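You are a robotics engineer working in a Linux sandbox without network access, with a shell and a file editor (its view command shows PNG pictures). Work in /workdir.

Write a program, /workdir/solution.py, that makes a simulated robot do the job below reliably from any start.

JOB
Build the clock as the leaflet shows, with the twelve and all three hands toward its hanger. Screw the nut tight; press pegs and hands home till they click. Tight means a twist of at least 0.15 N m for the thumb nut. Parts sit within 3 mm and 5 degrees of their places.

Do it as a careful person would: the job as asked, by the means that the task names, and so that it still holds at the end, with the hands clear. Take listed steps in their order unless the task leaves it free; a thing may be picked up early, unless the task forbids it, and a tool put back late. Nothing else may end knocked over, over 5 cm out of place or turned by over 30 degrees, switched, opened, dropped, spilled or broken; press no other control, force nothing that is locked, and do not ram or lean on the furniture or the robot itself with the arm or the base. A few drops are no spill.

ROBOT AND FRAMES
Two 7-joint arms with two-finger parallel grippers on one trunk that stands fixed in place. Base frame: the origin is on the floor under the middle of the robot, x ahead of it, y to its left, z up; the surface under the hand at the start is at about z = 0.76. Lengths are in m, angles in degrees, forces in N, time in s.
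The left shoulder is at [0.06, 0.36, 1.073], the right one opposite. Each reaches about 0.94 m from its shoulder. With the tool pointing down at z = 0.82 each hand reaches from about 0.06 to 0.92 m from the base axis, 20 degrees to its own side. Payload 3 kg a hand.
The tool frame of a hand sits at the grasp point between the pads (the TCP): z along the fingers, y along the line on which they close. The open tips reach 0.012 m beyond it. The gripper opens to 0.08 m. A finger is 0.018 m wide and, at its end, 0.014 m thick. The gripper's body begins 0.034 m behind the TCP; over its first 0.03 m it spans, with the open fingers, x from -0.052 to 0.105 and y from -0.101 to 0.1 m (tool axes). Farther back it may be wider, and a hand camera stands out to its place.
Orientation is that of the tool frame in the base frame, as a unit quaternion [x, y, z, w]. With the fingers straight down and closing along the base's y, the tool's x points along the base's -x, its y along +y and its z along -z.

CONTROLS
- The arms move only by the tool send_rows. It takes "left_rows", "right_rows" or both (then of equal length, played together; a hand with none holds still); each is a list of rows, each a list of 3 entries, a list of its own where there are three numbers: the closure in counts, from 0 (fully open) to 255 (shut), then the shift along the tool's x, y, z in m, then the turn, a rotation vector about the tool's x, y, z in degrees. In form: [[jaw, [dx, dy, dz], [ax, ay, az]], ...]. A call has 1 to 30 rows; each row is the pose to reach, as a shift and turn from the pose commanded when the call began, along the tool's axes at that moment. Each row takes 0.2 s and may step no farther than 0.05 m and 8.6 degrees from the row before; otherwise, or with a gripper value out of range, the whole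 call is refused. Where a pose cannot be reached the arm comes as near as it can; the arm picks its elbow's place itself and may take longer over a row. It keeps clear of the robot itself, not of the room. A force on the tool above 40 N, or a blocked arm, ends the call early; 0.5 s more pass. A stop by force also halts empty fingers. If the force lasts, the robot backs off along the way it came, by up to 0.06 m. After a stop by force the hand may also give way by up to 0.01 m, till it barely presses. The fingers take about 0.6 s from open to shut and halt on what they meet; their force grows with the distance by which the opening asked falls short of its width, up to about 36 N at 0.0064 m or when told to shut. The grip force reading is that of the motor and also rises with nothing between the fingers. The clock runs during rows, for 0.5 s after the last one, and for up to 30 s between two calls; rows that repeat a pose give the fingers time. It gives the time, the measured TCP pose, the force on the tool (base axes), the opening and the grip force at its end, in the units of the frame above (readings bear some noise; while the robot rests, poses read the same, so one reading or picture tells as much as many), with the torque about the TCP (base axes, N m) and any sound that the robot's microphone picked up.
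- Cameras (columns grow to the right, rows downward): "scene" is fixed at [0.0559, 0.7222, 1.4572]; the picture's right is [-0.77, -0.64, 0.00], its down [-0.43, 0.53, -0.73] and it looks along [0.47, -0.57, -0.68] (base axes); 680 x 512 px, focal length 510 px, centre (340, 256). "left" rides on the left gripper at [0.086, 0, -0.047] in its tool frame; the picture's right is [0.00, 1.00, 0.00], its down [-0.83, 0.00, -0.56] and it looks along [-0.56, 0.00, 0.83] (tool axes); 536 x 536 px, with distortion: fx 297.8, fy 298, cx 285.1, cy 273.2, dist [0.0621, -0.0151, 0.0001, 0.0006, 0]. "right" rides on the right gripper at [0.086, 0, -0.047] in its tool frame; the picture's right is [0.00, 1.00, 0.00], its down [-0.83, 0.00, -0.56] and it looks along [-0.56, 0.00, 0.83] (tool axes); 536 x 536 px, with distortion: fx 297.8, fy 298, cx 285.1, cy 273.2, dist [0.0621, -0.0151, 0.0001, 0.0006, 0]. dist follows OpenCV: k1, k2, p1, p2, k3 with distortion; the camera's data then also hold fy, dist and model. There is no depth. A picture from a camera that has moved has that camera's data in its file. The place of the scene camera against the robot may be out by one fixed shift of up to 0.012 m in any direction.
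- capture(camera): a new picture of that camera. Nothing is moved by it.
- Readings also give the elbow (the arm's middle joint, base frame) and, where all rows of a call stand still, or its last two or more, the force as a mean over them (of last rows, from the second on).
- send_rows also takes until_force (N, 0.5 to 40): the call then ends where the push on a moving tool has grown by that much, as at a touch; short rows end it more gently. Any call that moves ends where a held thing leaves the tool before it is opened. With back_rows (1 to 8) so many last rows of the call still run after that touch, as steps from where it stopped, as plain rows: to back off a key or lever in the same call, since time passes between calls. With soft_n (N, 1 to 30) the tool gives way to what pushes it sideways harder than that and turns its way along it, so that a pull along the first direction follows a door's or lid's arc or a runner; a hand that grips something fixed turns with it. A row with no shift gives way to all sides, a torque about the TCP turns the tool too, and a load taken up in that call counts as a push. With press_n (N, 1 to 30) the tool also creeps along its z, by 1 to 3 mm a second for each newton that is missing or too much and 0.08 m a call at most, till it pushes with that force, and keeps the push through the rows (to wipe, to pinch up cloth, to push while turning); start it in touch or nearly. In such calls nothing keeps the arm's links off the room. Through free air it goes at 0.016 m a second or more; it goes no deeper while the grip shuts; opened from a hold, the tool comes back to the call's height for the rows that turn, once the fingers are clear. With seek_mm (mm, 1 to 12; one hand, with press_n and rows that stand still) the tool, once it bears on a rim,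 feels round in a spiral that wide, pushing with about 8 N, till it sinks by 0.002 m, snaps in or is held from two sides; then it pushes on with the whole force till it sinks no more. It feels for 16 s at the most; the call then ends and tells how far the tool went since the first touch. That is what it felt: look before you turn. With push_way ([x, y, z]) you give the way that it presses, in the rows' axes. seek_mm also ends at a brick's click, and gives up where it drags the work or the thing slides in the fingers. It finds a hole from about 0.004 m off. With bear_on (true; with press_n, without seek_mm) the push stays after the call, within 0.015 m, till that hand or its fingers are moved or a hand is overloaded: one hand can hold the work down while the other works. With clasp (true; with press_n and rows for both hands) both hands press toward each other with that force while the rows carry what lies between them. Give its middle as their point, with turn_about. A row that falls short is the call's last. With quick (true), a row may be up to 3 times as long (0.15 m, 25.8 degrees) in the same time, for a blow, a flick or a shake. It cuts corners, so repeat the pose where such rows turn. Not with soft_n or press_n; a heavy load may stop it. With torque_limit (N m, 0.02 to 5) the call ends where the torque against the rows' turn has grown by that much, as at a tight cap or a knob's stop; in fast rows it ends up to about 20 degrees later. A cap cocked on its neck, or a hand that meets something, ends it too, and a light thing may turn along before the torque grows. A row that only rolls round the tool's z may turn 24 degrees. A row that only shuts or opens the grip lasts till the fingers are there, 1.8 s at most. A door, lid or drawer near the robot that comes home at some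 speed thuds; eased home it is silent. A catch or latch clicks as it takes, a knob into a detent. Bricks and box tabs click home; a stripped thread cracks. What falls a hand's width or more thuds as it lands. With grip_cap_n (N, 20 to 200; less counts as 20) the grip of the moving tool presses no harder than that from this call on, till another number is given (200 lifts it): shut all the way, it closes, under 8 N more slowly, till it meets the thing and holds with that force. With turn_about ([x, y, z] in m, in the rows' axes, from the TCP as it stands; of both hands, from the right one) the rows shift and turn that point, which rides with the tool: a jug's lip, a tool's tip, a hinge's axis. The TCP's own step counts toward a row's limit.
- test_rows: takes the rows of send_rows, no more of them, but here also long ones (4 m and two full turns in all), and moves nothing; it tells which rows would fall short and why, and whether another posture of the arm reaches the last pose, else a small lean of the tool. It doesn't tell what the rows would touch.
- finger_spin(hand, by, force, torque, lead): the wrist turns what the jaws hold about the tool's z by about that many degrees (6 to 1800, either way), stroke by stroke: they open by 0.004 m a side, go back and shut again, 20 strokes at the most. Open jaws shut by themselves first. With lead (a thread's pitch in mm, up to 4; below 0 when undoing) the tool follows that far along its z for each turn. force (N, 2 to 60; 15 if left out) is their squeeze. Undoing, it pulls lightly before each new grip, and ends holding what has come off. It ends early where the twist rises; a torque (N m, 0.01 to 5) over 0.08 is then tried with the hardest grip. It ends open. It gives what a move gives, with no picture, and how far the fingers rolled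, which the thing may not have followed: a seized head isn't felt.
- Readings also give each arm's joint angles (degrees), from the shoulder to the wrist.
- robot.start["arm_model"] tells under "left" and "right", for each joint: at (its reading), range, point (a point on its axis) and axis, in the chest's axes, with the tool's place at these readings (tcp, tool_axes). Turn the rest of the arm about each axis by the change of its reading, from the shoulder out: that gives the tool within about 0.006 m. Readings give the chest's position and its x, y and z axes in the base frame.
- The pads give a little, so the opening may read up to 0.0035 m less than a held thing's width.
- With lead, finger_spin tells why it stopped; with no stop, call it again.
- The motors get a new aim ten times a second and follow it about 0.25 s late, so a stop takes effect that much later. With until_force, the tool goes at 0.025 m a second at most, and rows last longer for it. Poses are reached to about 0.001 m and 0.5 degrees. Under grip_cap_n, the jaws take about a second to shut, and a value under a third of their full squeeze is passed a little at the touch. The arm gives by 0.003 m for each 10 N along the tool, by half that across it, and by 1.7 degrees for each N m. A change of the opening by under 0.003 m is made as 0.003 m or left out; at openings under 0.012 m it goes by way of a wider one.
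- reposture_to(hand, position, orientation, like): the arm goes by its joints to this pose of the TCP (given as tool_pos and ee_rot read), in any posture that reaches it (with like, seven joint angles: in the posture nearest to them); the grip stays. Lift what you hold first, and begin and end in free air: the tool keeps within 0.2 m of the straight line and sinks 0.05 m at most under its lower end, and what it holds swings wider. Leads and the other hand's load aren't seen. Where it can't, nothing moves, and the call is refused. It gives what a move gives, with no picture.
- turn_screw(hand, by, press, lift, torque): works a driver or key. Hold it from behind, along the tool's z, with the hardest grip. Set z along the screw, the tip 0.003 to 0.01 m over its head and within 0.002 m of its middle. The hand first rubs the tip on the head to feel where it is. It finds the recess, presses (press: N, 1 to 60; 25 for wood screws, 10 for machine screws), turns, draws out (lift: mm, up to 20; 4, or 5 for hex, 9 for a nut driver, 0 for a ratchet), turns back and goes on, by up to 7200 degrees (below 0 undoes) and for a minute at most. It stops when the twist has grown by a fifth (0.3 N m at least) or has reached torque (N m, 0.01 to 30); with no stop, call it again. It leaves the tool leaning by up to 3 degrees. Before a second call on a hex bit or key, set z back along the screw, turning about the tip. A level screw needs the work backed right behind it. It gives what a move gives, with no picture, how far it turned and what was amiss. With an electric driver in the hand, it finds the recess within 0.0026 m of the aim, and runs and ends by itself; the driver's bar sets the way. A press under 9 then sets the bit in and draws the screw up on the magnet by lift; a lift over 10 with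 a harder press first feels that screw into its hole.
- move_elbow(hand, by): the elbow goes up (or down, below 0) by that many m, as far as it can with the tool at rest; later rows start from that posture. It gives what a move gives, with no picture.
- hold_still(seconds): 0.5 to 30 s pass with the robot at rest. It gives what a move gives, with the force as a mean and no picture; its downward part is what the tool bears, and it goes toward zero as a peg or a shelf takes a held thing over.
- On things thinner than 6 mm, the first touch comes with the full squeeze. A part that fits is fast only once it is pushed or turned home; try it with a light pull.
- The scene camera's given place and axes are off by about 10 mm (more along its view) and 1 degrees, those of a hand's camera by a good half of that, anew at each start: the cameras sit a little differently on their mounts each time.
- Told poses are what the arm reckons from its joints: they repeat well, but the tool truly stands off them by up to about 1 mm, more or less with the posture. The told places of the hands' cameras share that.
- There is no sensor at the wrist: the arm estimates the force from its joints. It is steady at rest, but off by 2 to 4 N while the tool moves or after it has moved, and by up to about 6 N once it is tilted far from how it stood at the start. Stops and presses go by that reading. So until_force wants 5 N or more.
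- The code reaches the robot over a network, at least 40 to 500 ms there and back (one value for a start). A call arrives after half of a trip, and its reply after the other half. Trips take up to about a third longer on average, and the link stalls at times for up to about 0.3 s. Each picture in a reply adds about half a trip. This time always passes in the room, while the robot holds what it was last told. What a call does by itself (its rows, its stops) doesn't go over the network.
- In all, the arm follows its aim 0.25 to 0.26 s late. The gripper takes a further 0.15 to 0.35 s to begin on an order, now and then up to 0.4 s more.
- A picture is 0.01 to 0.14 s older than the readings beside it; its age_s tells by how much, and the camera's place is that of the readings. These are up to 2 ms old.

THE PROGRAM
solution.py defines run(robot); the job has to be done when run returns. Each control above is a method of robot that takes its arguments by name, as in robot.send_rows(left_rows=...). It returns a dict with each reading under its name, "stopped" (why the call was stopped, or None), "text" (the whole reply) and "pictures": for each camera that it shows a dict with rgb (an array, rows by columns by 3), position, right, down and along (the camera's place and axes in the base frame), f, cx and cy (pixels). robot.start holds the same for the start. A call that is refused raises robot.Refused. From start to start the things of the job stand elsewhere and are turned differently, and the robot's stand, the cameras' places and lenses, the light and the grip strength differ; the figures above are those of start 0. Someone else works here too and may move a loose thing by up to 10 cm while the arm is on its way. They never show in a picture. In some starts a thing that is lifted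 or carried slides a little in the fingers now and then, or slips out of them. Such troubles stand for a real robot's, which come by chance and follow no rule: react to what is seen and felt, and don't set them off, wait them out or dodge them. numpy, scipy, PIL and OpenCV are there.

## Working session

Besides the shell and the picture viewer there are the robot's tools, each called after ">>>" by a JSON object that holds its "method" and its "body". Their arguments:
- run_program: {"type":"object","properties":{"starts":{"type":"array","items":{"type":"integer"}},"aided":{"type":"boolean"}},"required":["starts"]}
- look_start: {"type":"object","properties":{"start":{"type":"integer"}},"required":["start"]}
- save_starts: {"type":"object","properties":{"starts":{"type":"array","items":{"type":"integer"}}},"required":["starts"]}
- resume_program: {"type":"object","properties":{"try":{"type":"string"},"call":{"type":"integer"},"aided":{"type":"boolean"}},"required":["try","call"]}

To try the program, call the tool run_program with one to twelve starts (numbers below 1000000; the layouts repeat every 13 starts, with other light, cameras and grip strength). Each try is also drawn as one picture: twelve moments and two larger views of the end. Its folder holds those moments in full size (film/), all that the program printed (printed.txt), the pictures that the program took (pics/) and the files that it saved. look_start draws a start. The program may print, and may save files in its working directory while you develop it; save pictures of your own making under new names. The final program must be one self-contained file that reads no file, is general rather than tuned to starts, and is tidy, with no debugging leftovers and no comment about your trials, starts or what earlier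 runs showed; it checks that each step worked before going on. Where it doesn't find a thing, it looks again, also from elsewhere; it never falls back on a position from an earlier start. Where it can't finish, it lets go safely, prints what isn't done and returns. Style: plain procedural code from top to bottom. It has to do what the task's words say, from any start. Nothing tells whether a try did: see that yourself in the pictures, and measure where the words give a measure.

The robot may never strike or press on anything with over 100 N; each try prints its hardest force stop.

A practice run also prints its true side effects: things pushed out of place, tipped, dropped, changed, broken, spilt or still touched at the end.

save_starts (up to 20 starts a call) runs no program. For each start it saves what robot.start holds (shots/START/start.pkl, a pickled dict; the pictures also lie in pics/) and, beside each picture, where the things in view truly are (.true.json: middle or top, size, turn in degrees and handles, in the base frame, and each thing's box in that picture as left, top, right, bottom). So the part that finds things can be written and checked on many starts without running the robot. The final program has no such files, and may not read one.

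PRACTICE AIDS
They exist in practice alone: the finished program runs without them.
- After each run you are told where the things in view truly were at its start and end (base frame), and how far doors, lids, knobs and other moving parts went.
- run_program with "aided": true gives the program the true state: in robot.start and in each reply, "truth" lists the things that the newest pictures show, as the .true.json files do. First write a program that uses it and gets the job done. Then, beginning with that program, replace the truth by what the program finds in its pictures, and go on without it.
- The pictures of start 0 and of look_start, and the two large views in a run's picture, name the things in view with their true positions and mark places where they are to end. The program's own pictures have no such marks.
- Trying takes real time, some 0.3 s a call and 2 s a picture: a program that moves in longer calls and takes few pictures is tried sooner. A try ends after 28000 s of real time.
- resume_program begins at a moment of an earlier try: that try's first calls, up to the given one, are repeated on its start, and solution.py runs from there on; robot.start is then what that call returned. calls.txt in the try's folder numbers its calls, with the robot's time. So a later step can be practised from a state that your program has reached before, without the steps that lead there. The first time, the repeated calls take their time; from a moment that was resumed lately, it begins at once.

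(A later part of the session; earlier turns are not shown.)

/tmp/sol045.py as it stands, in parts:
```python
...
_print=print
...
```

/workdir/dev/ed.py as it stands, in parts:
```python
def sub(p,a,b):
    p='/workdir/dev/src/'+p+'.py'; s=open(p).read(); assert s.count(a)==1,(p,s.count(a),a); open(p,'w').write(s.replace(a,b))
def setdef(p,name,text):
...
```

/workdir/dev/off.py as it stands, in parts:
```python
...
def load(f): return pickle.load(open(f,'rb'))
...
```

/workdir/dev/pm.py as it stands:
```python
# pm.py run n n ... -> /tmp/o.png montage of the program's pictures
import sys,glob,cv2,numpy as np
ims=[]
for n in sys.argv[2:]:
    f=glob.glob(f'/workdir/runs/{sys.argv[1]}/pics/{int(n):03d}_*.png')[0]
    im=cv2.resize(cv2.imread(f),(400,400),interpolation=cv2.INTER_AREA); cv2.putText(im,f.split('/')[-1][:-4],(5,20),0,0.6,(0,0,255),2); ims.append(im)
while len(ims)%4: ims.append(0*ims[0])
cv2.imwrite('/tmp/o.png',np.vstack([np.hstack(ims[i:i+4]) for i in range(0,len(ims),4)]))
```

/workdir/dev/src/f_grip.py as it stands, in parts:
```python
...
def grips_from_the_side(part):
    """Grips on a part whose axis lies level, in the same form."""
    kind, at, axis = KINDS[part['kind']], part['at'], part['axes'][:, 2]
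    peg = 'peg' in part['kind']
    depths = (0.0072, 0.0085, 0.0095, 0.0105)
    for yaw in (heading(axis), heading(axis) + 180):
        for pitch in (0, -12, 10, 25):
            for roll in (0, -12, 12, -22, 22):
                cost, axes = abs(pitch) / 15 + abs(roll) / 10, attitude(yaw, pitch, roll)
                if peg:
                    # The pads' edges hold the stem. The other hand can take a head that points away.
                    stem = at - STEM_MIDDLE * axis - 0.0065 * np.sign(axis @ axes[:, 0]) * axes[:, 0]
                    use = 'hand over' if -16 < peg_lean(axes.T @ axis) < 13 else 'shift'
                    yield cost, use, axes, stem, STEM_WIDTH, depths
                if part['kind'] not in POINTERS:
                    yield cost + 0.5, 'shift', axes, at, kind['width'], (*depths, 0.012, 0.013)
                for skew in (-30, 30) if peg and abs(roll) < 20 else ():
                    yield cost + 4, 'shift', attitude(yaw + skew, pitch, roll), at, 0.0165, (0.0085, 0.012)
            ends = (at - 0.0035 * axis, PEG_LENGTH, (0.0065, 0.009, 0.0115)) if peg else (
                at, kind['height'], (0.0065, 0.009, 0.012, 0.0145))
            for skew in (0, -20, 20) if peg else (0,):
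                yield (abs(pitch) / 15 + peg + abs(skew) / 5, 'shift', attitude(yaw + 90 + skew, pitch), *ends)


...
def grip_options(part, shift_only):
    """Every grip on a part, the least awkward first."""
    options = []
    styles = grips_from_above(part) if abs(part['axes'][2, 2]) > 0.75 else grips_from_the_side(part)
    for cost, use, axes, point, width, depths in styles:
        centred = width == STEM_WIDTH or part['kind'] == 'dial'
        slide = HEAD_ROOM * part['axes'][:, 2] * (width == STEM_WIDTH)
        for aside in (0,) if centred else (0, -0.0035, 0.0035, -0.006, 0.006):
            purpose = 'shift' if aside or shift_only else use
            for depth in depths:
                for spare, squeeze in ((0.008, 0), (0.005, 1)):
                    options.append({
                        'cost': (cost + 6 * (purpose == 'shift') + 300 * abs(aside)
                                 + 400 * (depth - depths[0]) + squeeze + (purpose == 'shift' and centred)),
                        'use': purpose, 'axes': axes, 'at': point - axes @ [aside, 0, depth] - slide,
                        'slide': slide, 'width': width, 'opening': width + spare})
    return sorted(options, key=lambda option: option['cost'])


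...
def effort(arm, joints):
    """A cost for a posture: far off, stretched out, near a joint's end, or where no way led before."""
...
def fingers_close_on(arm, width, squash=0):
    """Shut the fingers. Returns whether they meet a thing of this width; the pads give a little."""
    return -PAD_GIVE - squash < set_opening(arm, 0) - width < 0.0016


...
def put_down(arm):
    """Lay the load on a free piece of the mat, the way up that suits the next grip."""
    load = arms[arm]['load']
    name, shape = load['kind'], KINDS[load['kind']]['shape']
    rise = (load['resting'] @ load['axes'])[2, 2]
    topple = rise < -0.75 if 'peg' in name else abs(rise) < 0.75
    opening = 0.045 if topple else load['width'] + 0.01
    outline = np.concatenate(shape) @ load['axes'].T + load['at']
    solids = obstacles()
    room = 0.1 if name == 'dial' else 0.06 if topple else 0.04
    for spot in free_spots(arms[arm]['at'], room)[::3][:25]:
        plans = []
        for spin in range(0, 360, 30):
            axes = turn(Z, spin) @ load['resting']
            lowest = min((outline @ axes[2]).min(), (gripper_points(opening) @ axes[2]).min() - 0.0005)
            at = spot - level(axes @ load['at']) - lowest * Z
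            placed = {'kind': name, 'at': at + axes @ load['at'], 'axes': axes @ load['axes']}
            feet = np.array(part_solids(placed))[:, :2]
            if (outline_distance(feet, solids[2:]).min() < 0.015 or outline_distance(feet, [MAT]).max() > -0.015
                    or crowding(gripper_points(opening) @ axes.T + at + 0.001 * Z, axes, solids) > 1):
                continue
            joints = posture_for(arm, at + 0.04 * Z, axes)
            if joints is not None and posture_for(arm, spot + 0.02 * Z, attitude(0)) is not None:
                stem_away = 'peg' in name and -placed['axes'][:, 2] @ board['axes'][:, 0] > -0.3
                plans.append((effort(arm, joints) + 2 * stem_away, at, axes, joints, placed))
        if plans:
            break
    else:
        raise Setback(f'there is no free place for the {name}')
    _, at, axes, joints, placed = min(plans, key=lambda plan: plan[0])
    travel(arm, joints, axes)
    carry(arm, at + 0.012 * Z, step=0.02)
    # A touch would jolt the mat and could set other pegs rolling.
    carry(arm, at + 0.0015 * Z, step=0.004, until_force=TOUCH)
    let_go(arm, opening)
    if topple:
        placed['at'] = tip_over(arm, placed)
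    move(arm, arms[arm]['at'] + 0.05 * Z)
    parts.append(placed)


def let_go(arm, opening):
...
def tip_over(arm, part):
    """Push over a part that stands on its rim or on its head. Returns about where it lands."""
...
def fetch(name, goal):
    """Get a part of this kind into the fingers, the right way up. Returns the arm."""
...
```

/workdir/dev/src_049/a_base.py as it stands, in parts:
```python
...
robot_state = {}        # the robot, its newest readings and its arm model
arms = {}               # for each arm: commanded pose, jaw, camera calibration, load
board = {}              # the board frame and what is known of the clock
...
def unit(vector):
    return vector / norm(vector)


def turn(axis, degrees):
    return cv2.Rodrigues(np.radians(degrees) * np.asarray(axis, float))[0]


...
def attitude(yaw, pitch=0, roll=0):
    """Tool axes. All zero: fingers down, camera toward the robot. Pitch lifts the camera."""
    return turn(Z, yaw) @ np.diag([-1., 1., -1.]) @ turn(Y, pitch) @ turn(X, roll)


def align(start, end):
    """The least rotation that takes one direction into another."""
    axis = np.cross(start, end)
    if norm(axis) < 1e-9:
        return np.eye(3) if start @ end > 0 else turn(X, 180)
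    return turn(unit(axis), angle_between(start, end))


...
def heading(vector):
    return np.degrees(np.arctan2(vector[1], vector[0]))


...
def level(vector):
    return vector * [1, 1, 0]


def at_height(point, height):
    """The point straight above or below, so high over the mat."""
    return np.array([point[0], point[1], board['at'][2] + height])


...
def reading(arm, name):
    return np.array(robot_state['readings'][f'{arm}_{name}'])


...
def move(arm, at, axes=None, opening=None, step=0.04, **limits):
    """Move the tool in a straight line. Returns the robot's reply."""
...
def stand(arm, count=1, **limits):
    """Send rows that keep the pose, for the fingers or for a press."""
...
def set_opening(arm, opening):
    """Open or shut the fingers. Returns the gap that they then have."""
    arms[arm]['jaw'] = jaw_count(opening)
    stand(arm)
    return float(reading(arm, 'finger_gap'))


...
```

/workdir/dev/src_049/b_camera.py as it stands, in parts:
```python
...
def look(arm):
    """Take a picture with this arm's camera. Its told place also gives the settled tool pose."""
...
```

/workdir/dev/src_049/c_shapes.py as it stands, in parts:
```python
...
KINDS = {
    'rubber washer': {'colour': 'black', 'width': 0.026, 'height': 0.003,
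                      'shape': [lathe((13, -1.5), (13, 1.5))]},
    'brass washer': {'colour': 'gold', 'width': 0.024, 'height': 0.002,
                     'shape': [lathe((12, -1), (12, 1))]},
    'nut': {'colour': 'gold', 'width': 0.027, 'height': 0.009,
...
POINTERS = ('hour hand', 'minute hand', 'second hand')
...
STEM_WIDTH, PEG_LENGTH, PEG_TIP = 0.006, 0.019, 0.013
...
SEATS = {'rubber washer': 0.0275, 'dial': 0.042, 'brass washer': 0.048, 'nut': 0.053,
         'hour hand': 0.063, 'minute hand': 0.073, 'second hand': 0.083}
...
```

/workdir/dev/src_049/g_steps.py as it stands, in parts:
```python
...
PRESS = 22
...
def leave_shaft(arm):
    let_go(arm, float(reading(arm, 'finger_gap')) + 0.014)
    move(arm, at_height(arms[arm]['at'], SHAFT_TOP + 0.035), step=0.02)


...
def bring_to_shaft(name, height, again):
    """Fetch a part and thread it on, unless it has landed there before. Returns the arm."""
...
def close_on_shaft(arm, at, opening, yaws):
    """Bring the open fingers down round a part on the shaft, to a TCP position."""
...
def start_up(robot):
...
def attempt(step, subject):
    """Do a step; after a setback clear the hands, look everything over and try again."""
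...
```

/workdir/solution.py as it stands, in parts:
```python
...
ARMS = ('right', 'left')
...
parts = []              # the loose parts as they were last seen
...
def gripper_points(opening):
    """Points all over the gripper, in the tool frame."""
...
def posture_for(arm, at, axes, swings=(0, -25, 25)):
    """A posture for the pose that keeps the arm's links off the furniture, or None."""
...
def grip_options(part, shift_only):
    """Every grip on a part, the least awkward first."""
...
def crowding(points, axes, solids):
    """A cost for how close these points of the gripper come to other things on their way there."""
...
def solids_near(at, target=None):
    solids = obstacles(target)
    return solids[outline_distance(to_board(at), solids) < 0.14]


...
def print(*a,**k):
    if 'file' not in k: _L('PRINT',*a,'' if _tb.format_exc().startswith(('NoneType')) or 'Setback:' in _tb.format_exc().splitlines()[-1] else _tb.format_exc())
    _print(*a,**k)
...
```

```bash
cd /workdir; grep -v "^      " runs/050_start228/log.txt | tail -42 | cut -c1-210; echo; grep -v "^      " runs/050_start233/log.txt | tail -24 | cut -c1-230; python dev/pm.py 050_start228 $(ls runs/050_start228/pics | grep png | sort -n | tail -8 | cut -d_ -f1); cp /tmp/o.png /tmp/a.png;  python dev/pm.py 050_start233 $(ls runs/050_start233/pics | grep png | sort -n | tail -4 | cut -d_ -f1); python -c "
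import cv2,numpy as np
cv2.imwrite('/tmp/o.png',np.vstack([cv2.imread('/tmp/a.png'),cv2.imread('/tmp/o.png')]))"
```

```text
[3 5s 6w] step_aside v0 0.0c left True
[20 30s 34w] calibrate v8 1.1c right [5.1, 3.9, 1.6] [ 0.15  0.16 -0.3 ] off[-0.5, -0.1, -1.3] board[ 0.6296 -0.1252  0.769 ] -0.07
[22 35s 37w] step_aside v8 0.0c right True
[36 54s 64w] calibrate v15 1.2c left [0.5, 2.4, -4.8] [-0.36 -0.24 -0.06] off[-0.8, -0.1, 1.1] board[ 0.6296 -0.1252  0.769 ] -0.07
[37 60s 68w] step_aside v15 0.0c left True
[44 73s 87w] step_aside v18 0.1c right True
[48 78s 98w] locate_shaft v20 0.1c True [0.5695 0.0999 0.769 ]
[48 78s 98w] locate_hanger v20 0.0c True -0.22
[48 78s 126w] list_parts v20 27.6c 
[48 78s 126w] attempt v20 30.7c ==== take_stock None True
[48 78s 127w] plan_grip v20 0.7c left shift c14.2 [-88, 0, 0] b[-223.7, 452.7, 12.0] w0.01 o0.018
[50 110s 150w] look_again v21 0.4c second hand b[-222.5, 453.3, 1.6] up0.16 hd93.0 q0.86 n1
[50 110s 150w] plan_grip v21 0.3c left shift c10.0 [-87, 0, 0] b[-222.5, 453.3, 16.1] w0.01 o0.018
[53 116s 158w] look_again v22 1.5c second hand b[-222.5, 453.2, -0.3] up0.22 hd93.1 q0.85 n2
[53 116s 159w] plan_grip v22 0.4c left shift c10.3 [-86, 0, 0] b[-222.5, 453.2, 14.2] w0.01 o0.018
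[57 125s 171w] pick_up v22 0.0c left shift gap 0.0099
[64 137s 198w] tip_over v22 0.0c left [0.4862 0.3307 0.774 ]
[65 139s 203w] put_down v22 0.2c left None
[65 139s 203w] plan_grip v22 0.3c left shift c8.9 [-86, 0, 0] b[-143.7, 452.3, 14.0] w0.01 o0.018
[67 141s 208w] look_again v23 0.3c second hand b[-145.8, 455.6, 8.3] up-0.16 hd96.9 q0.90 n1
[67 141s 208w] plan_grip v23 0.1c left shift c7.8 [-83, 0, 0] b[-145.3, 452.1, 14.8] w0.01 o0.018
[70 146s 216w] look_again v24 1.1c second hand b[-145.7, 455.7, 8.1] up0.15 hd97.1 q0.84 n2
[70 146s 216w] plan_grip v24 0.1c left shift c7.7 [-82, 0, 0] b[-145.3, 452.2, 14.6] w0.01 o0.018
[74 154s 231w] pick_up v24 0.0c left shift gap 0.0099
[81 166s 253w] tip_over v24 0.0c left [0.5011 0.3014 0.774 ]
[82 167s 256w] put_down v24 0.1c left None
[82 167s 256w] plan_grip v24 0.2c left shift c8.8 [-82, 0, 0] b[-128.6, 423.0, 14.0] w0.01 o0.018
[84 170s 261w] look_again v25 0.5c second hand b[-131.7, 426.1, 8.3] up-0.16 hd100.4 q0.88 n1
[84 170s 262w] plan_grip v25 0.1c left shift c7.8 [-79, 0, 0] b[-131.0, 422.6, 14.8] w0.01 o0.018
[87 175s 271w] look_again v26 1.4c second hand b[-131.6, 426.1, 8.4] up0.21 hd100.5 q0.86 n2
[87 175s 272w] plan_grip v26 0.1c left shift c7.7 [-79, 0, 0] b[-130.9, 422.7, 14.9] w0.01 o0.018
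[91 183s 286w] pick_up v26 0.0c left shift gap 0.0099
[98 196s 306w] tip_over v26 0.0c left [0.486  0.2871 0.774 ]
[99 197s 310w] put_down v26 0.1c left None
[99 197s 310w] plan_grip v26 0.3c left shift c8.9 [-79, 0, 0] b[-143.5, 408.7, 14.0] w0.01 o0.018
[101 200s 316w] look_again v27 0.4c second hand b[-144.1, 411.7, 8.9] up-0.17 hd106.6 q0.88 n1
[101 200s 316w] plan_grip v27 0.1c left shift c7.8 [-74, 0, 0] b[-143.2, 408.4, 15.4] w0.01 o0.018
[104 204s 324w] look_again v28 1.0c second hand b[-144.1, 411.6, 6.5] up0.00 hd106.4 q0.67 n2
[104 204s 325w] plan_grip v28 0.1c left shift c7.7 [-74, 0, 0] b[-143.1, 408.3, 13.0] w0.01 o0.018
[108 213s 335w] pick_up v28 0.0c left shift gap 0.0099
[115 224s 351w] tip_over v28 0.0c left [0.5007 0.258  0.774 ]
[116 225s 353w] put_down v28 0.1c left None

[37 54s 62w] calibrate v15 1.2c left [-0.8, -3.8, -2.7] [-0.29  0.18 -0.21] off[0.5, -0.9, 1.3] board[ 0.5302 -0.2238  0.769 ] 0.16
[38 59s 67w] step_aside v15 0.1c left True
[45 71s 85w] step_aside v18 0.0c right True
[49 77s 96w] locate_shaft v20 0.1c True [0.4705 0.0012 0.769 ]
[49 77s 96w] locate_hanger v20 0.0c True -0.29
[49 77s 121w] list_parts v20 24.5c 
[49 77s 121w] attempt v20 27.6c ==== take_stock None True
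[49 77s 121w] plan_grip v20 0.1c right fit c0.3 [67, 0, 0] b[-125.1, 84.6, 13.5] w0.015 o0.023
[51 104s 154w] look_again v21 0.3c hour hand b[-125.5, 85.4, 4.5] up-0.99 hd-89.4 q0.90 n1
[51 104s 154w] plan_grip v21 0.1c right turn over c1.5 [68, -9, -4] b[-125.5, 83.4, 16.8] w0.015 o0.023
[54 109s 164w] look_again v22 1.2c hour hand b[-125.2, 85.0, 4.5] up1.00 hd-89.6 q0.89 n2
[54 109s 164w] plan_grip v22 0.1c right fit c0.2 [68, 0, 0] b[-125.2, 85.0, 13.5] w0.015 o0.023
[58 117s 175w] pick_up v22 0.0c right fit gap 0.0134
[61 121s 188w]   prior right hold[0.0, 0.0, 9.0] ax[-0.  0. -1.] hour hand b[-58.5, 225.0, 108.1] up1.00 hd-0.2
[61 121s 188w] see_load v23 0.0c right hold[0.1, 0.1, 8.0] ax[-0.  0. -1.] hour hand b[-58.5, 224.9, 109.1] up1.00 hd-1.5
[63 123s 194w] locate_shaft v24 0.1c True [0.4692 0.001  0.769 ]
[65 125s 199w]   prior right hold[0.1, 0.1, 8.0] ax[-0.  0. -1.] hour hand b[-60.1, 224.9, 107.5] up1.00 hd-0.6
[65 125s 199w] see_load v25 0.0c right hold[0.3, 0.2, 7.6] ax[-0.  0. -1.] hour hand b[-59.9, 224.7, 108.0] up1.00 hd-0.7
[67 130s 210w]     send_rows right {'until_force': 6} [0.4679, 0.0011, 0.8423] F [1.2, 1.1, -1.1] gap 0.0134 ["stopped in row 9 (right hand): the force on the tool changed by as much as was asked; the commanded pose now lies on th
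[68 132s 220w]     send_rows right {'press_n': 22} [0.4688, 0.0015, 0.8369] F [-5.0, -5.3, 20.6] gap 0.0134 ['heard: snap']
[74 139s 233w] locate_shaft v27 0.1c True [0.4701 0.0008 0.7688]
[74 139s 234w] seen_on_shaft v27 0.3c None
[78 145s 243w] locate_shaft v29 0.1c True [0.471  0.0018 0.769 ]
[78 145s 243w] seen_on_shaft v29 0.2c None
```

View /tmp/o.png

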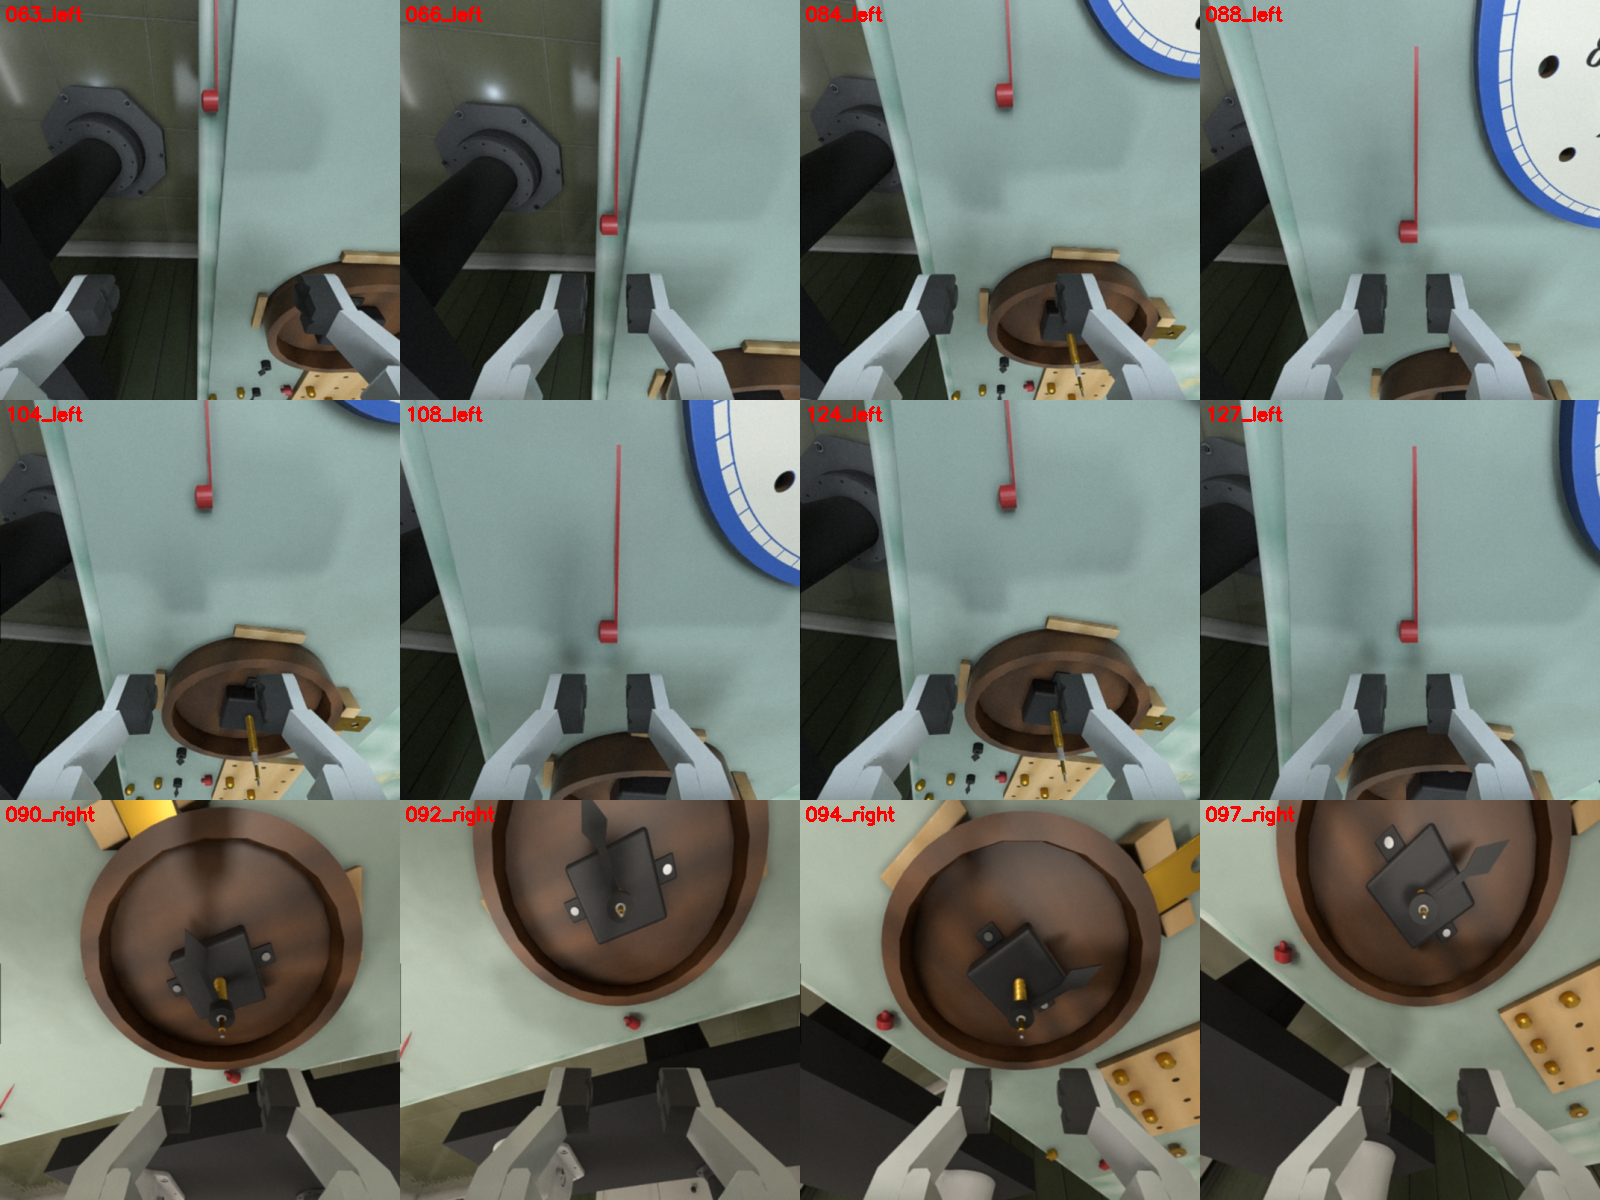

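```bash
cd /workdir/dev; cp src_049/f_grip.py src/f_grip.py; cat > /tmp/e.py <<'EOF'
import sys; sys.path.insert(0,'/workdir/dev')
from ed import *
sub('f_grip','''    depths = (0.0072, 0.0085, 0.0095, 0.0105)
    for yaw in (heading(axis), heading(axis) + 180):''','''    depths = (0.0072, 0.0085, 0.0095, 0.0105)
    if part['kind'] in POINTERS:
        # The pads' edges take the hub beside the blade, which is then on the side away from the camera.
        beside = at + (0.012 - kind['height'] / 2) * unit(level(axis))
        yield 0, 'stand up', attitude(heading(-axis)), beside, kind['width'], depths
    for yaw in (heading(axis), heading(axis) + 180):''')
sub('f_grip','''centred = width == STEM_WIDTH or part['kind'] == 'dial'
''','''centred = width == STEM_WIDTH or part['kind'] == 'dial' or use == 'stand up'
''')
sub('f_grip','''    rise = (load['resting'] @ load['axes'])[2, 2]
    topple = rise < -0.75 if 'peg' in name else abs(rise) < 0.75
''','''    # A hand that lay on its side is let go at such a slant that it falls upright.
    stand_up = name in POINTERS and load['axes'][0, 2] > 0.8
    resting = attitude(0, 52) if stand_up else load['resting']
    rise = (resting @ load['axes'])[2, 2]
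    topple = rise < -0.75 if 'peg' in name else abs(rise) < 0.75 and not stand_up
''')
sub('f_grip',"axes = turn(Z, spin) @ load['resting']","axes = turn(Z, spin) @ resting")
sub('f_grip','''                plans.append((effort(arm, joints) + 2 * stem_away, at, axes, joints, placed))''',
'''                top_away = topple and name in POINTERS and placed['axes'][:, 2] @ board['axes'][:, 0] > -0.3
                plans.append((effort(arm, joints) + 2 * (stem_away or top_away), at, axes, joints, placed))''')
sub('f_grip','''        placed['at'] = tip_over(arm, placed)
''','''        placed['at'] = tip_over(arm, placed)
    if stand_up:
        placed.update(at=at_height(placed['at'], KINDS[name]['height'] / 2),
                      axes=align(placed['axes'][:, 2], Z) @ placed['axes'])
''')
EOF
python /tmp/e.py
cat > t51.py <<'EOF'

def _tr(name):
    return [(t['name'],t.get('centre'),t.get('yaw'),t.get('tilt')) for t in (_D['truth'] or []) if name in t['name']]
def _stage(robot):
    start_up(robot)
    attempt(take_stock,None)
    side=[p for p in parts if p['kind']=='second hand' and abs(p['axes'][2,2])<0.75]
    if side:
        try:
            _pd=globals()['put_down']; cnt=[0]
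            def pd(arm):
                if cnt[0]>=2: raise KeyError('enough')
                look(arm); _pd(arm); cnt[0]+=1
            globals()['put_down']=pd
            arm=fetch('second hand',board['shaft'])
            _print('FETCHED after',cnt[0],'put-downs')
        except Exception as e: _print('ENDED',repr(e))
        return
    name='hour hand'
    arm=bring_to_shaft(name,SEATS[name]+0.001,False)
    stand(arm,8,press_n=PRESS); leave_shaft(arm); look(arm)
    _print('fitted clicks',robot_state['clicks'],_tr(name))
    hd=heading(board['hanger'])
    grip=at_height(board['shaft'],SEATS[name]+0.011)
    close_on_shaft(arm,grip,0.027,hd+np.array([22.5,-22.5,157.5,-157.5]))
    _print('closed',fingers_close_on(arm,0.015),reading(arm,'ft_torque'))
    for k in range(3):
        r=move(arm,arms[arm]['at'],turn(Z,4)@arms[arm]['aim'],torque_limit=0.3)
        _print('turn',k,r['stopped'],reading(arm,'ft_torque'),reading(arm,'finger_gap'),robot_state['clicks'])
    leave_shaft(arm); look(arm)
    _print('after turn',robot_state['clicks'],_tr(name))
    spade=at_height(board['shaft']+0.036*turn(Z,hd)@X,SEATS[name]-0.0045+0.009)
    close_on_shaft(arm,spade,0.04,hd+np.array([0,180]))
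    for o in (0.02,0.012):
        _print('pinch',set_opening(arm,o),reading(arm,'force'),reading(arm,'grasp_force'))
    leave_shaft(arm); look(arm)
    _print('after pinch',robot_state['clicks'],_tr(name))
def run(robot):
    try: _stage(robot)
    except Exception: _print(_tb.format_exc()[-1200:])
EOF
cd ..; dev/build.sh dev/t51.py
```

```text
2609 solution.py
```

>>> {"method": "run_program", "body": {"starts": [228,233], "aided": true}}

```text
start 228: the program ran to its end; ended at 180 s after 91 calls; force stops 0; side effects: clock second is still touched; picture: runs/051_start228/film.png
truly, at the start (base frame, m): rubber washer middle [0.645, -0.27, 0.779], turned -90.0 degrees; clock dial middle [0.591, 0.441, 0.778], turned -7.0 degrees; brass washer middle [0.585, -0.27, 0.779], turned -90.0 degrees; thumb nut middle [0.506, -0.327, 0.77], turned 106.0 degrees; gold hour peg middle [0.428, -0.177, 0.776], turned 151.0 degrees; gold hour peg middle [0.722, -0.075, 0.776], turned 39.0 degrees; red hour peg middle [0.553, -0.126, 0.776], turned 104.0 degrees; gold hour peg middle [0.477, -0.145, 0.776], turned 177.0 degrees; gold hour peg middle [0.658, -0.335, 0.769], turned -77.0 degrees; red hour peg middle [0.734, -0.317, 0.776], turned 68.0 degrees; gold hour peg middle [0.63, -0.147, 0.781], turned -90.0 degrees; gold hour peg middle [0.586, -0.103, 0.781], turned -90.0 degrees; red hour peg middle [0.769, 0.119, 0.767], turned 47.0 degrees; gold hour peg middle [0.566, -0.36, 0.767], turned 142.0 degrees; gold hour peg middle [0.437, -0.235, 0.776], turned 95.0 degrees; red hour peg middle [0.783, -0.132, 0.767], turned 172.0 degrees
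truly, at the end (base frame, m): rubber washer middle [0.645, -0.27, 0.779], turned -90.0 degrees; clock dial middle [0.591, 0.441, 0.778], turned -7.0 degrees; brass washer middle [0.585, -0.27, 0.779], turned -90.0 degrees; thumb nut middle [0.506, -0.327, 0.77], turned 106.0 degrees; gold hour peg middle [0.424, -0.175, 0.776], turned 152.0 degrees; gold hour peg middle [0.725, -0.072, 0.776], turned 45.0 degrees; red hour peg middle [0.552, -0.122, 0.776], turned 106.0 degrees; gold hour peg middle [0.473, -0.145, 0.776], turned -178.0 degrees; gold hour peg middle [0.658, -0.335, 0.769], turned -77.0 degrees; red hour peg middle [0.735, -0.314, 0.776], turned 70.0 degrees; gold hour peg middle [0.63, -0.147, 0.781], turned -90.0 degrees; gold hour peg middle [0.586, -0.103, 0.781], turned -90.0 degrees; red hour peg middle [0.769, 0.119, 0.767], turned 47.0 degrees; gold hour peg middle [0.566, -0.36, 0.767], turned 142.0 degrees; gold hour peg middle [0.441, -0.232, 0.776], turned 33.0 degrees; red hour peg middle [0.783, -0.132, 0.767], turned 172.0 degrees
ENDED KeyError('enough')

start 233: the program ran to its end; ended at 174 s after 95 calls; force stops 0; side effects: none; picture: runs/051_start233/film.png
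truly, at the start (base frame, m): rubber washer middle [0.545, -0.37, 0.779], turned -90.0 degrees; clock dial middle [0.552, 0.344, 0.778], turned -79.0 degrees; brass washer middle [0.485, -0.37, 0.779], turned -90.0 degrees; thumb nut middle [0.594, -0.343, 0.773], turned 160.0 degrees; gold hour peg middle [0.486, -0.159, 0.781], turned -90.0 degrees; gold hour peg middle [0.606, -0.191, 0.776], turned -8.0 degrees; red hour peg middle [0.346, 0.032, 0.776], turned 125.0 degrees; gold hour peg middle [0.486, -0.247, 0.781], turned -90.0 degrees; gold hour peg middle [0.514, -0.463, 0.767], turned -178.0 degrees; red hour peg middle [0.379, -0.36, 0.776], turned 111.0 degrees; gold hour peg middle [0.328, -0.283, 0.776], turned 93.0 degrees; gold hour peg middle [0.486, -0.203, 0.781], turned -90.0 degrees; red hour peg middle [0.703, -0.192, 0.767], turned 112.0 degrees; gold hour peg middle [0.623, -0.413, 0.776], turned 80.0 degrees; gold hour peg middle [0.53, -0.159, 0.781], turned -90.0 degrees; red hour peg middle [0.635, -0.105, 0.776], turned 12.0 degrees
truly, at the end (base frame, m): rubber washer middle [0.545, -0.37, 0.779], turned -90.0 degrees; clock dial middle [0.552, 0.344, 0.778], turned -79.0 degrees; brass washer middle [0.485, -0.37, 0.779], turned -90.0 degrees; thumb nut middle [0.594, -0.343, 0.773], turned 160.0 degrees; gold hour peg middle [0.486, -0.159, 0.781], turned -90.0 degrees; red hour peg middle [0.346, 0.032, 0.776], turned 125.0 degrees; gold hour peg middle [0.486, -0.247, 0.781], turned -90.0 degrees; gold hour peg middle [0.514, -0.463, 0.767], turned -178.0 degrees; red hour peg middle [0.379, -0.36, 0.776], turned 111.0 degrees; gold hour peg middle [0.328, -0.283, 0.776], turned 93.0 degrees; gold hour peg middle [0.486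, -0.203, 0.781], turned -90.0 degrees; red hour peg middle [0.703, -0.192, 0.767], turned 112.0 degrees; gold hour peg middle [0.53, -0.159, 0.781], turned -90.0 degrees; red hour peg middle [0.635, -0.105, 0.776], turned 12.0 degrees; hour hand middle [0.493, 0.0, 0.832], turned -88.0 degrees; minute hand middle [0.405, -0.281, 0.773], turned 180.0 degrees
fitted clicks 1 []
closed True [-0.02  0.3   0.08]
turn 0 None [-0.09  0.06  0.01] 0.0131 1
turn 1 None [-0.09  0.07 -0.1 ] 0.0132 1
turn 2 None [-0.01 -0.23 -0.14] 0.0134 1
after turn 1 []
pinch 0.0204 [ 0.1  1.2 -1.4] 0.1
pinch 0.0118 [ 1.7  3.8 -2.4] 15.9
after pinch 1 []
```

```bash
cd /workdir; grep -v "^      " runs/051_start228/log.txt | tail -22 | cut -c1-210; echo; grep -v "^      " runs/051_start233/log.txt | tail -14 | cut -c1-230; python dev/pm.py 051_start228 $(ls runs/051_start228/pics | grep png | sort -n | tail -8 | cut -d_ -f1); cp /tmp/o.png /tmp/a.png;  python dev/pm.py 051_start233 $(ls runs/051_start233/pics | grep png | sort -n | tail -4 | cut -d_ -f1); python -c "
import cv2,numpy as np
cv2.imwrite('/tmp/o.png',np.vstack([cv2.imread('/tmp/a.png'),cv2.imread('/tmp/o.png')]))"
```

```text
[48 78s 134w] plan_grip v20 0.7c left shift c14.2 [-88, 0, 0] b[-223.1, 452.7, 12.0] w0.01 o0.018
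[50 110s 165w] look_again v21 0.4c second hand b[-222.3, 453.4, 2.2] up0.13 hd93.1 q0.86 n1
[50 110s 165w] plan_grip v21 0.3c left shift c10.0 [-87, 0, 0] b[-222.3, 453.4, 16.7] w0.01 o0.018
[53 116s 171w] look_again v22 1.2c second hand b[-221.9, 453.3, -2.5] up0.00 hd93.5 q0.66 n2
[53 116s 172w] plan_grip v22 0.7c left shift c13.7 [-87, 0, 0] b[-221.9, 453.3, 12.0] w0.01 o0.018
[57 125s 184w] pick_up v22 0.0c left shift gap 0.0099
[64 135s 206w] tip_over v23 0.0c left [0.4861 0.3307 0.774 ]
[65 136s 208w] put_down v23 0.1c left None
[65 136s 208w] plan_grip v23 0.3c left shift c8.8 [-87, 0, 0] b[-143.8, 452.2, 14.0] w0.01 o0.018
[67 138s 212w] look_again v24 0.5c second hand b[-145.6, 455.2, 8.8] up-0.14 hd95.7 q0.89 n1
[67 138s 213w] plan_grip v24 0.1c left shift c7.8 [-84, 0, 0] b[-145.3, 451.7, 15.3] w0.01 o0.018
[70 143s 221w] look_again v25 1.4c second hand b[-145.5, 455.3, 8.1] up0.18 hd95.8 q0.84 n2
[70 143s 221w] plan_grip v25 0.1c left shift c7.7 [-83, 0, 0] b[-145.0, 451.8, 14.6] w0.01 o0.018
[74 152s 230w] pick_up v25 0.0c left shift gap 0.0099
[81 163s 254w] tip_over v26 0.0c left [0.501  0.3013 0.774 ]
[82 164s 257w] put_down v26 0.2c left None
[82 164s 257w] plan_grip v26 0.2c left shift c8.8 [-83, 0, 0] b[-128.6, 422.8, 14.0] w0.01 o0.018
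[84 167s 261w] look_again v27 0.4c second hand b[-130.7, 427.6, 8.3] up-0.17 hd101.0 q0.89 n1
[84 167s 261w] plan_grip v27 0.1c left shift c7.8 [-79, 0, 0] b[-130.1, 424.2, 14.8] w0.01 o0.018
[87 172s 269w] look_again v28 1.1c second hand b[-130.6, 427.6, 6.5] up0.00 hd101.4 q0.68 n2
[87 172s 269w] plan_grip v28 0.1c left shift c7.7 [-79, 0, 0] b[-129.9, 424.2, 13.0] w0.01 o0.018
[91 180s 285w] pick_up v28 0.0c left shift gap 0.0099

[51 105s 150w] look_again v21 0.5c hour hand b[-125.5, 85.2, 4.5] up-0.99 hd-89.4 q0.91 n1
[51 105s 150w] plan_grip v21 0.1c right turn over c1.5 [68, -9, -4] b[-125.5, 83.1, 16.8] w0.015 o0.023
[54 111s 159w] look_again v22 1.1c hour hand b[-125.1, 84.6, 4.5] up1.00 hd-89.6 q0.89 n2
[54 111s 159w] plan_grip v22 0.1c right fit c0.2 [68, 0, 0] b[-125.1, 84.6, 13.5] w0.015 o0.023
[58 119s 167w] pick_up v22 0.0c right fit gap 0.0134
[61 123s 179w]   prior right hold[0.0, 0.0, 9.0] ax[-0.  0. -1.] hour hand b[-58.0, 224.4, 107.7] up1.00 hd-0.0
[61 123s 179w] see_load v23 0.0c right hold[-0.2, 0.0, 7.3] ax[-0.  0. -1.] hour hand b[-58.3, 224.4, 109.4] up1.00 hd-0.8
[63 125s 185w] locate_shaft v24 0.1c True [0.4693 0.001  0.7691]
[65 127s 190w]   prior right hold[-0.2, 0.0, 7.3] ax[-0.  0. -1.] hour hand b[-59.6, 225.2, 107.7] up1.00 hd0.1
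[65 127s 190w] see_load v25 0.0c right hold[-0.1, 0.1, 6.7] ax[-0.  0. -1.] hour hand b[-59.5, 225.1, 108.3] up1.00 hd-0.2
[67 131s 199w]     send_rows right {'until_force': 6} [0.4681, 0.0016, 0.8504] F [0.7, -0.9, -1.7] gap 0.0134 ["stopped in row 8 (right hand): the force on the tool changed by as much as was asked; the commanded pose now lies on t
[68 136s 221w]     send_rows right {'press_n': 9, 'seek_mm': 2} [0.4699, 0.0001, 0.8419] F [0.7, -0.4, 0.8] gap 0.0134 ['the right tool went since the first touch: [0.002, -0.0015, -0.0084]', 'stopped in row 3 (right hand): it san
[69 138s 225w]     send_rows right {'until_force': 6} [0.4703, 0.0003, 0.8419] F [-0.1, -0.9, -1.4] gap 0.0134 ["stopped in row 1 (right hand): the force on the tool changed by as much as was asked; the commanded pose now lies on 
[70 140s 233w]     send_rows right {'press_n': 22} [0.4712, 0.0006, 0.8368] F [-3.7, -4.2, 22.0] gap 0.0134 ['heard: snap']
```

View /tmp/o.png

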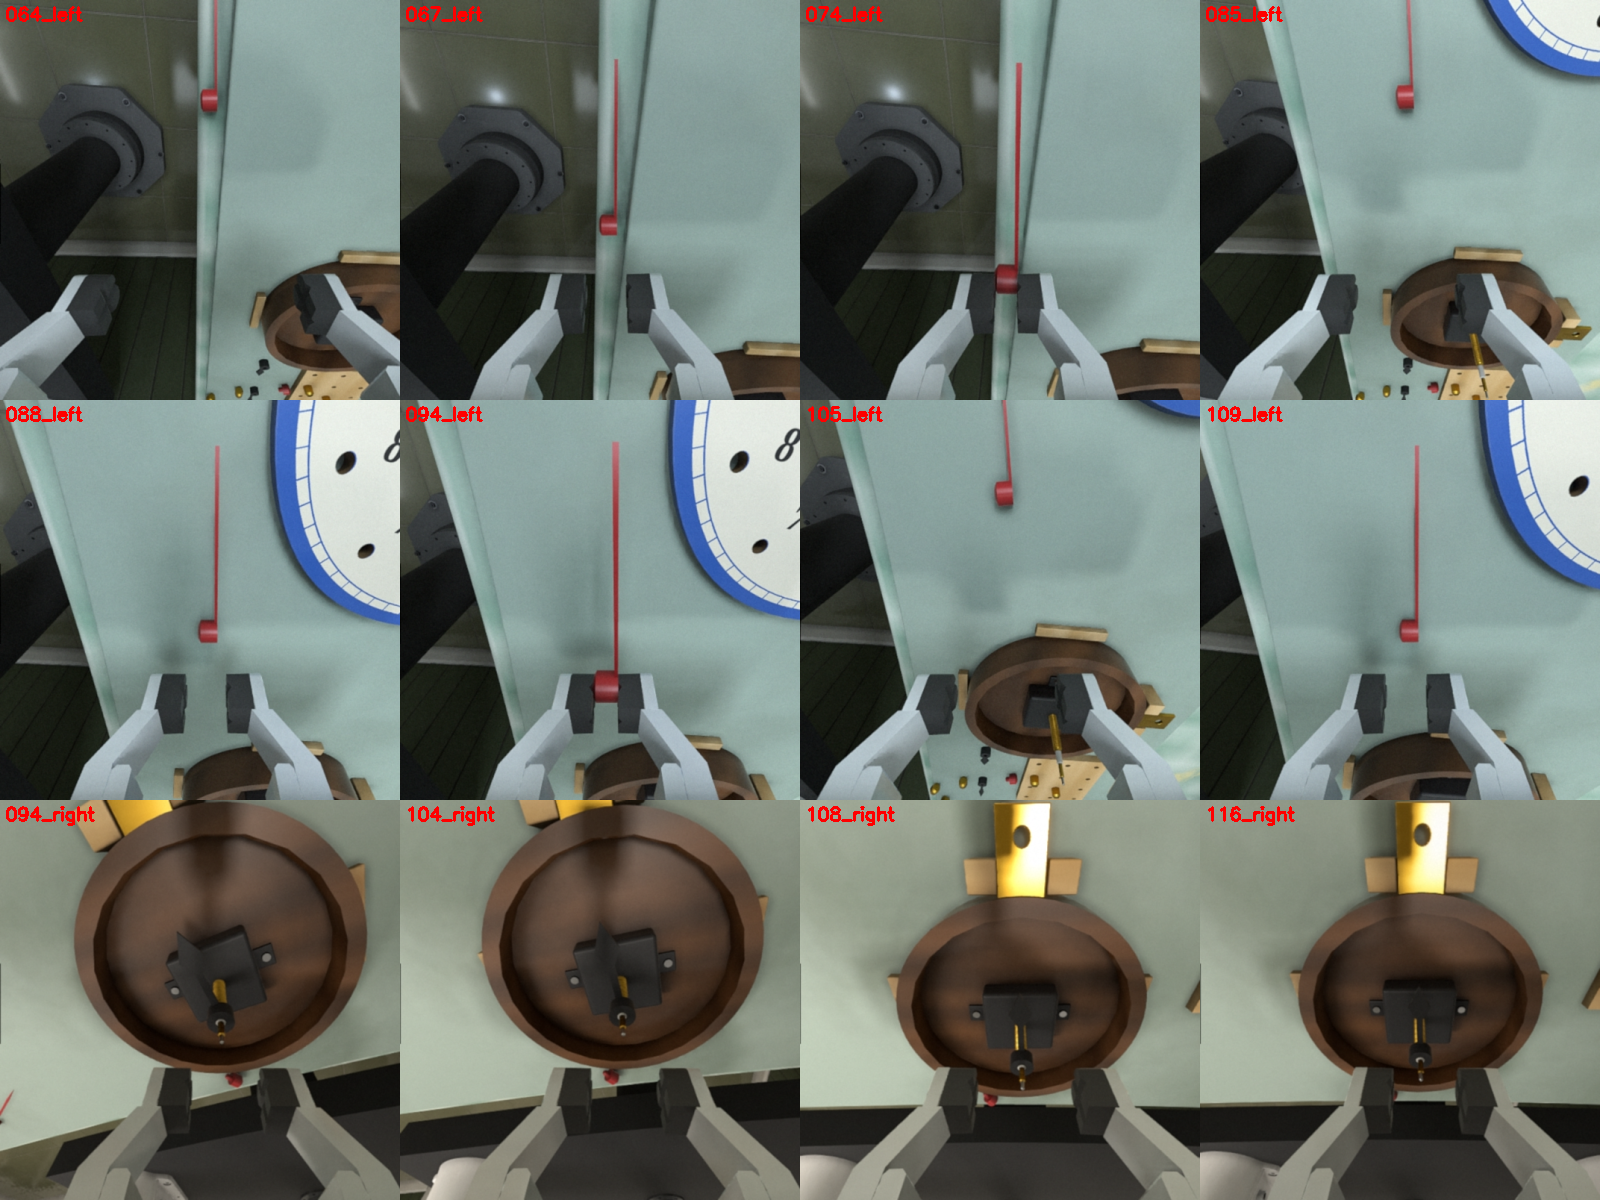

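```bash
cd /workdir; grep -n "stand up\|stand_up" solution.py; cat > /tmp/d.py <<'EOF'
import pickle,glob,numpy as np
src=''.join(open(f).read() for f in sorted(glob.glob('/workdir/dev/src/*.py')))
exec(src)
st=pickle.load(open(glob.glob('/workdir/shots/*/start.pkl')[0],'rb'))
robot_state.update(readings=dict(st),model=st['arm_model'],clicks=0,chest_at=np.array(st['chest position']),chest_axes=np.transpose(st['chest axes']))
for n in (25,27,28):
    d=pickle.load(open(f'/workdir/runs/051_start228/v{n:03d}.pkl','rb'))
    arms.update(d['arms']); board.update(d['board']); parts[:]=d['parts']
    for h in ARMS: robot_state['readings'][h+'_joint angles']=d['joints'][h]
    part=[p for p in parts if p['kind']=='second hand'][0]
    print(part['at'],part['axes'].round(2))
    solids=solids_near(part['at'],part)
    for o in grip_options(part,False)[:3]:
        at,axes=o['at'],o['axes']
        swept=np.r_[gripper_points(o['opening'])@axes.T+at,gripper_points(o['width'])@axes.T+at]
        print(o['use'],o['cost'],heading(-axes[:,0]),crowding(swept,axes,solids),[(lambda j:j is not None and effort(a,j))(posture_for(a,at,axes)) for a in ARMS])
EOF
python /tmp/d.py; grep -n -B2 -A28 "^def identify" dev/src/e_find.py; grep -n -A40 "^def resting_poses\|^def lying" dev/src/*.py | head -70
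```

```text
1376:        yield 0, 'stand up', attitude(heading(-axis)), beside, kind['width'], depths
1406:        centred = width == STEM_WIDTH or part['kind'] == 'dial' or use == 'stand up'
1666:    stand_up = name in POINTERS and load['axes'][0, 2] > 0.8
1667:    resting = attitude(0, 52) if stand_up else load['resting']
1669:    topple = rise < -0.75 if 'peg' in name else abs(rise) < 0.75 and not stand_up
1702:    if stand_up:
[0.48438219 0.33025444 0.77781237] [[-0.1   0.14 -0.99]
 [ 0.99 -0.02 -0.1 ]
 [-0.03 -0.99 -0.14]]
stand up 0.0 5.912840593232917 inf [False, np.float64(0.5998745754191526)]
stand up 0.5200000000000004 5.912840593232917 inf [False, np.float64(0.5998743620015847)]
stand up 0.9199999999999999 5.912840593232917 inf [False, np.float64(0.5998742003154158)]
[0.50096425 0.30132361 0.774     ] [[-0.13  0.17 -0.98]
 [ 0.99  0.09 -0.11]
 [ 0.07 -0.98 -0.18]]
stand up 0.0 6.5682797699486795 inf [np.float64(2.5044770608731795), np.float64(0.5497798550534767)]
stand up 0.5200000000000004 6.5682797699486795 inf [np.float64(2.5001871314181714), np.float64(0.5497797278225992)]
stand up 0.9199999999999999 6.5682797699486795 inf [np.float64(2.4969492241024436), np.float64(0.5497796307018232)]
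[0.49925633 0.30265248 0.77734744] [[-0.19  0.17 -0.97]
 [ 0.98  0.03 -0.19]
 [-0.   -0.99 -0.17]]
stand up 0.0 10.962575623531713 inf [np.float64(2.4876075206400774), np.float64(0.5999050085064777)]
stand up 0.5200000000000004 10.962575623531713 inf [np.float64(2.4835817484592018), np.float64(0.5999048780475023)]
stand up 0.9199999999999999 10.962575623531713 inf [np.float64(2.480543650526821), np.float64(0.5999047785331033)]
408-
409-
410:def identify(views, colour, spot):
411-    """The part of this colour that best explains what the views show at a place; or None."""
412-    views = best_views(views, spot)
413-    grounds = grounds_near(spot)
414-    uneven = len(grounds) > 1
415-    guess = views and best_guess(views, colour, spot, uneven)
416-    if not guess:
417-        return None
418-    name, (shape, rest_at, rest_axes), at, axes = guess
419-    eye = camera_pose(views[0])[0]
420-    step = 0.0005 if norm(eye - spot) < 0.2 else 0.0008
421-    patches = loose_patches(views, at, colour, reach_of(shape) + 0.008, step)
422-    axes = axes @ align(rest_axes[2], axes[2])
423-    at, axes, left = fit_pose(patches, shape, at, axes, [0.01, 0.01, 0.003 if uneven else 0.001, 0, 0, 30])
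424-    leaning = fit_pose(patches, shape, at, axes, [0.01, 0.01, 0.003, 12, 12, 30])
425-    leans = left - leaning[2] > (0.15 if uneven else 0.4) * left and norm(rotation_vector(leaning[1] @ axes.T)) > 6
426-    if leans:
427-        at, axes, _ = leaning
428-    quality = overlap(patches, shape, at, axes)
429-    # What a part rests on tells its height better than the pictures do.
430-    height = min((ground + height_of(rest_at) - ground_height(spot) for ground in grounds),
431-                 key=lambda height: abs(height - height_of(at)))
432-    if not leans and (len(views) == 1 or abs(height - height_of(at)) < 0.004):
433-        at = at_height(rays_to_height(eye, at, np.clip(height_of(at), height - 0.0015, height + 0.0015)), height)
434-    return {'kind': name, 'at': at, 'axes': axes, 'quality': quality} if quality > 0.5 else None
435-
436-
437-def covered_by_part(spot, found):
438-    solids = [solid for part in found for solid in part_solids(part)]
dev/src/e_find.py:328:def resting_poses(name, spot):
dev/src/e_find.py-329-    """The ways in which such a part can lie at a place, as (shape, position, axes)."""
dev/src/e_find.py-330-    kind, ground = KINDS[name], ground_height(spot)
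dev/src/e_find.py-331-    shape = kind['shape']
dev/src/e_find.py-332-    flat, side = (at_height(spot, ground + kind[size] / 2) for size in ('height', 'width'))
dev/src/e_find.py-333-    if 'washer' in name:
dev/src/e_find.py-334-        on_post = min(norm(to_board(spot)[:2] - centre) for centre in POSTS) < 0.008
dev/src/e_find.py-335-        return [(shape, flat + on_post * POST_TOP * Z, np.eye(3))]
dev/src/e_find.py-336-    if name == 'nut':
dev/src/e_find.py-337-        return [(shape, flat, np.eye(3))] + [(shape, side, turn(Z, yaw) @ turn(Y, 90)) for yaw in range(0, 180, 30)]
dev/src/e_find.py-338-    if 'peg' in name:
dev/src/e_find.py-339-        poses = [(shape, side, turn(Z, yaw) @ turn(Y, 90)) for yaw in range(0, 360, 20)]
dev/src/e_find.py-340-        poses += [(shape, side, turn(Z, yaw) @ turn(Y, 134)) for yaw in range(0, 360, 30)]     # on the bevel
dev/src/e_find.py-341-        holes = [from_board(*hole) for hole in TRAY_HOLES] + [hole_at(hour) for hour in range(12) if 'face' in board]
dev/src/e_find.py-342-        if norm(level(spot - holes), axis=1).min() < 0.009:
dev/src/e_find.py-343-            return poses + [([PEG_HEAD], flat, np.eye(3))]
dev/src/e_find.py-344-        return poses + [(shape, flat, turn(X, 180)), (shape, at_height(spot, ground + PEG_TIP), np.eye(3))]
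dev/src/e_find.py-345-    dip = np.degrees(kind['width'] / 2 / reach_of(shape))
dev/src/e_find.py-346-    rolls = ((flat, np.eye(3)), (flat, turn(Y, 1.1 * dip) @ turn(X, 180)),
dev/src/e_find.py-347-             (side, turn(Y, dip) @ turn(X, 90)), (side, turn(Y, dip) @ turn(X, -90)))
dev/src/e_find.py-348-    return [(shape, at, turn(Z, yaw) @ roll) for yaw in range(0, 360, 5) for at, roll in rolls]
dev/src/e_find.py-349-
dev/src/e_find.py-350-
dev/src/e_find.py-351-def grounds_near(spot):
dev/src/e_find.py-352-    return {ground_height(spot + shift) for shift in grid_points([-0.014, 0, 0.014], [-0.014, 0, 0.014], [0])}
dev/src/e_find.py-353-
dev/src/e_find.py-354-
dev/src/e_find.py-355-def peg_kind(hour):
dev/src/e_find.py-356-    return 'red peg' if hour % 3 == 0 else 'gold peg'
dev/src/e_find.py-357-
dev/src/e_find.py-358-
dev/src/e_find.py-359-def still_loose(name):
dev/src/e_find.py-360-    if 'peg' in name:
dev/src/e_find.py-361-        return any(peg_kind(hour) == name for hour in range(1, 13) if hour not in board['pegs'])
dev/src/e_find.py-362-    return name not in board['fitted']
dev/src/e_find.py-363-
dev/src/e_find.py-364-
dev/src/e_find.py-365-def loose_patches(views, centre, colour, half, step):
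dev/src/e_find.py-366-    """Patches round a loose part, without the pegs of its colour that are home in the dial."""
dev/src/e_find.py-367-    patches = [make_patch(view, centre, colour, half, step) for view in views]
dev/src/e_find.py-368-    for hour in board['pegs']:
```

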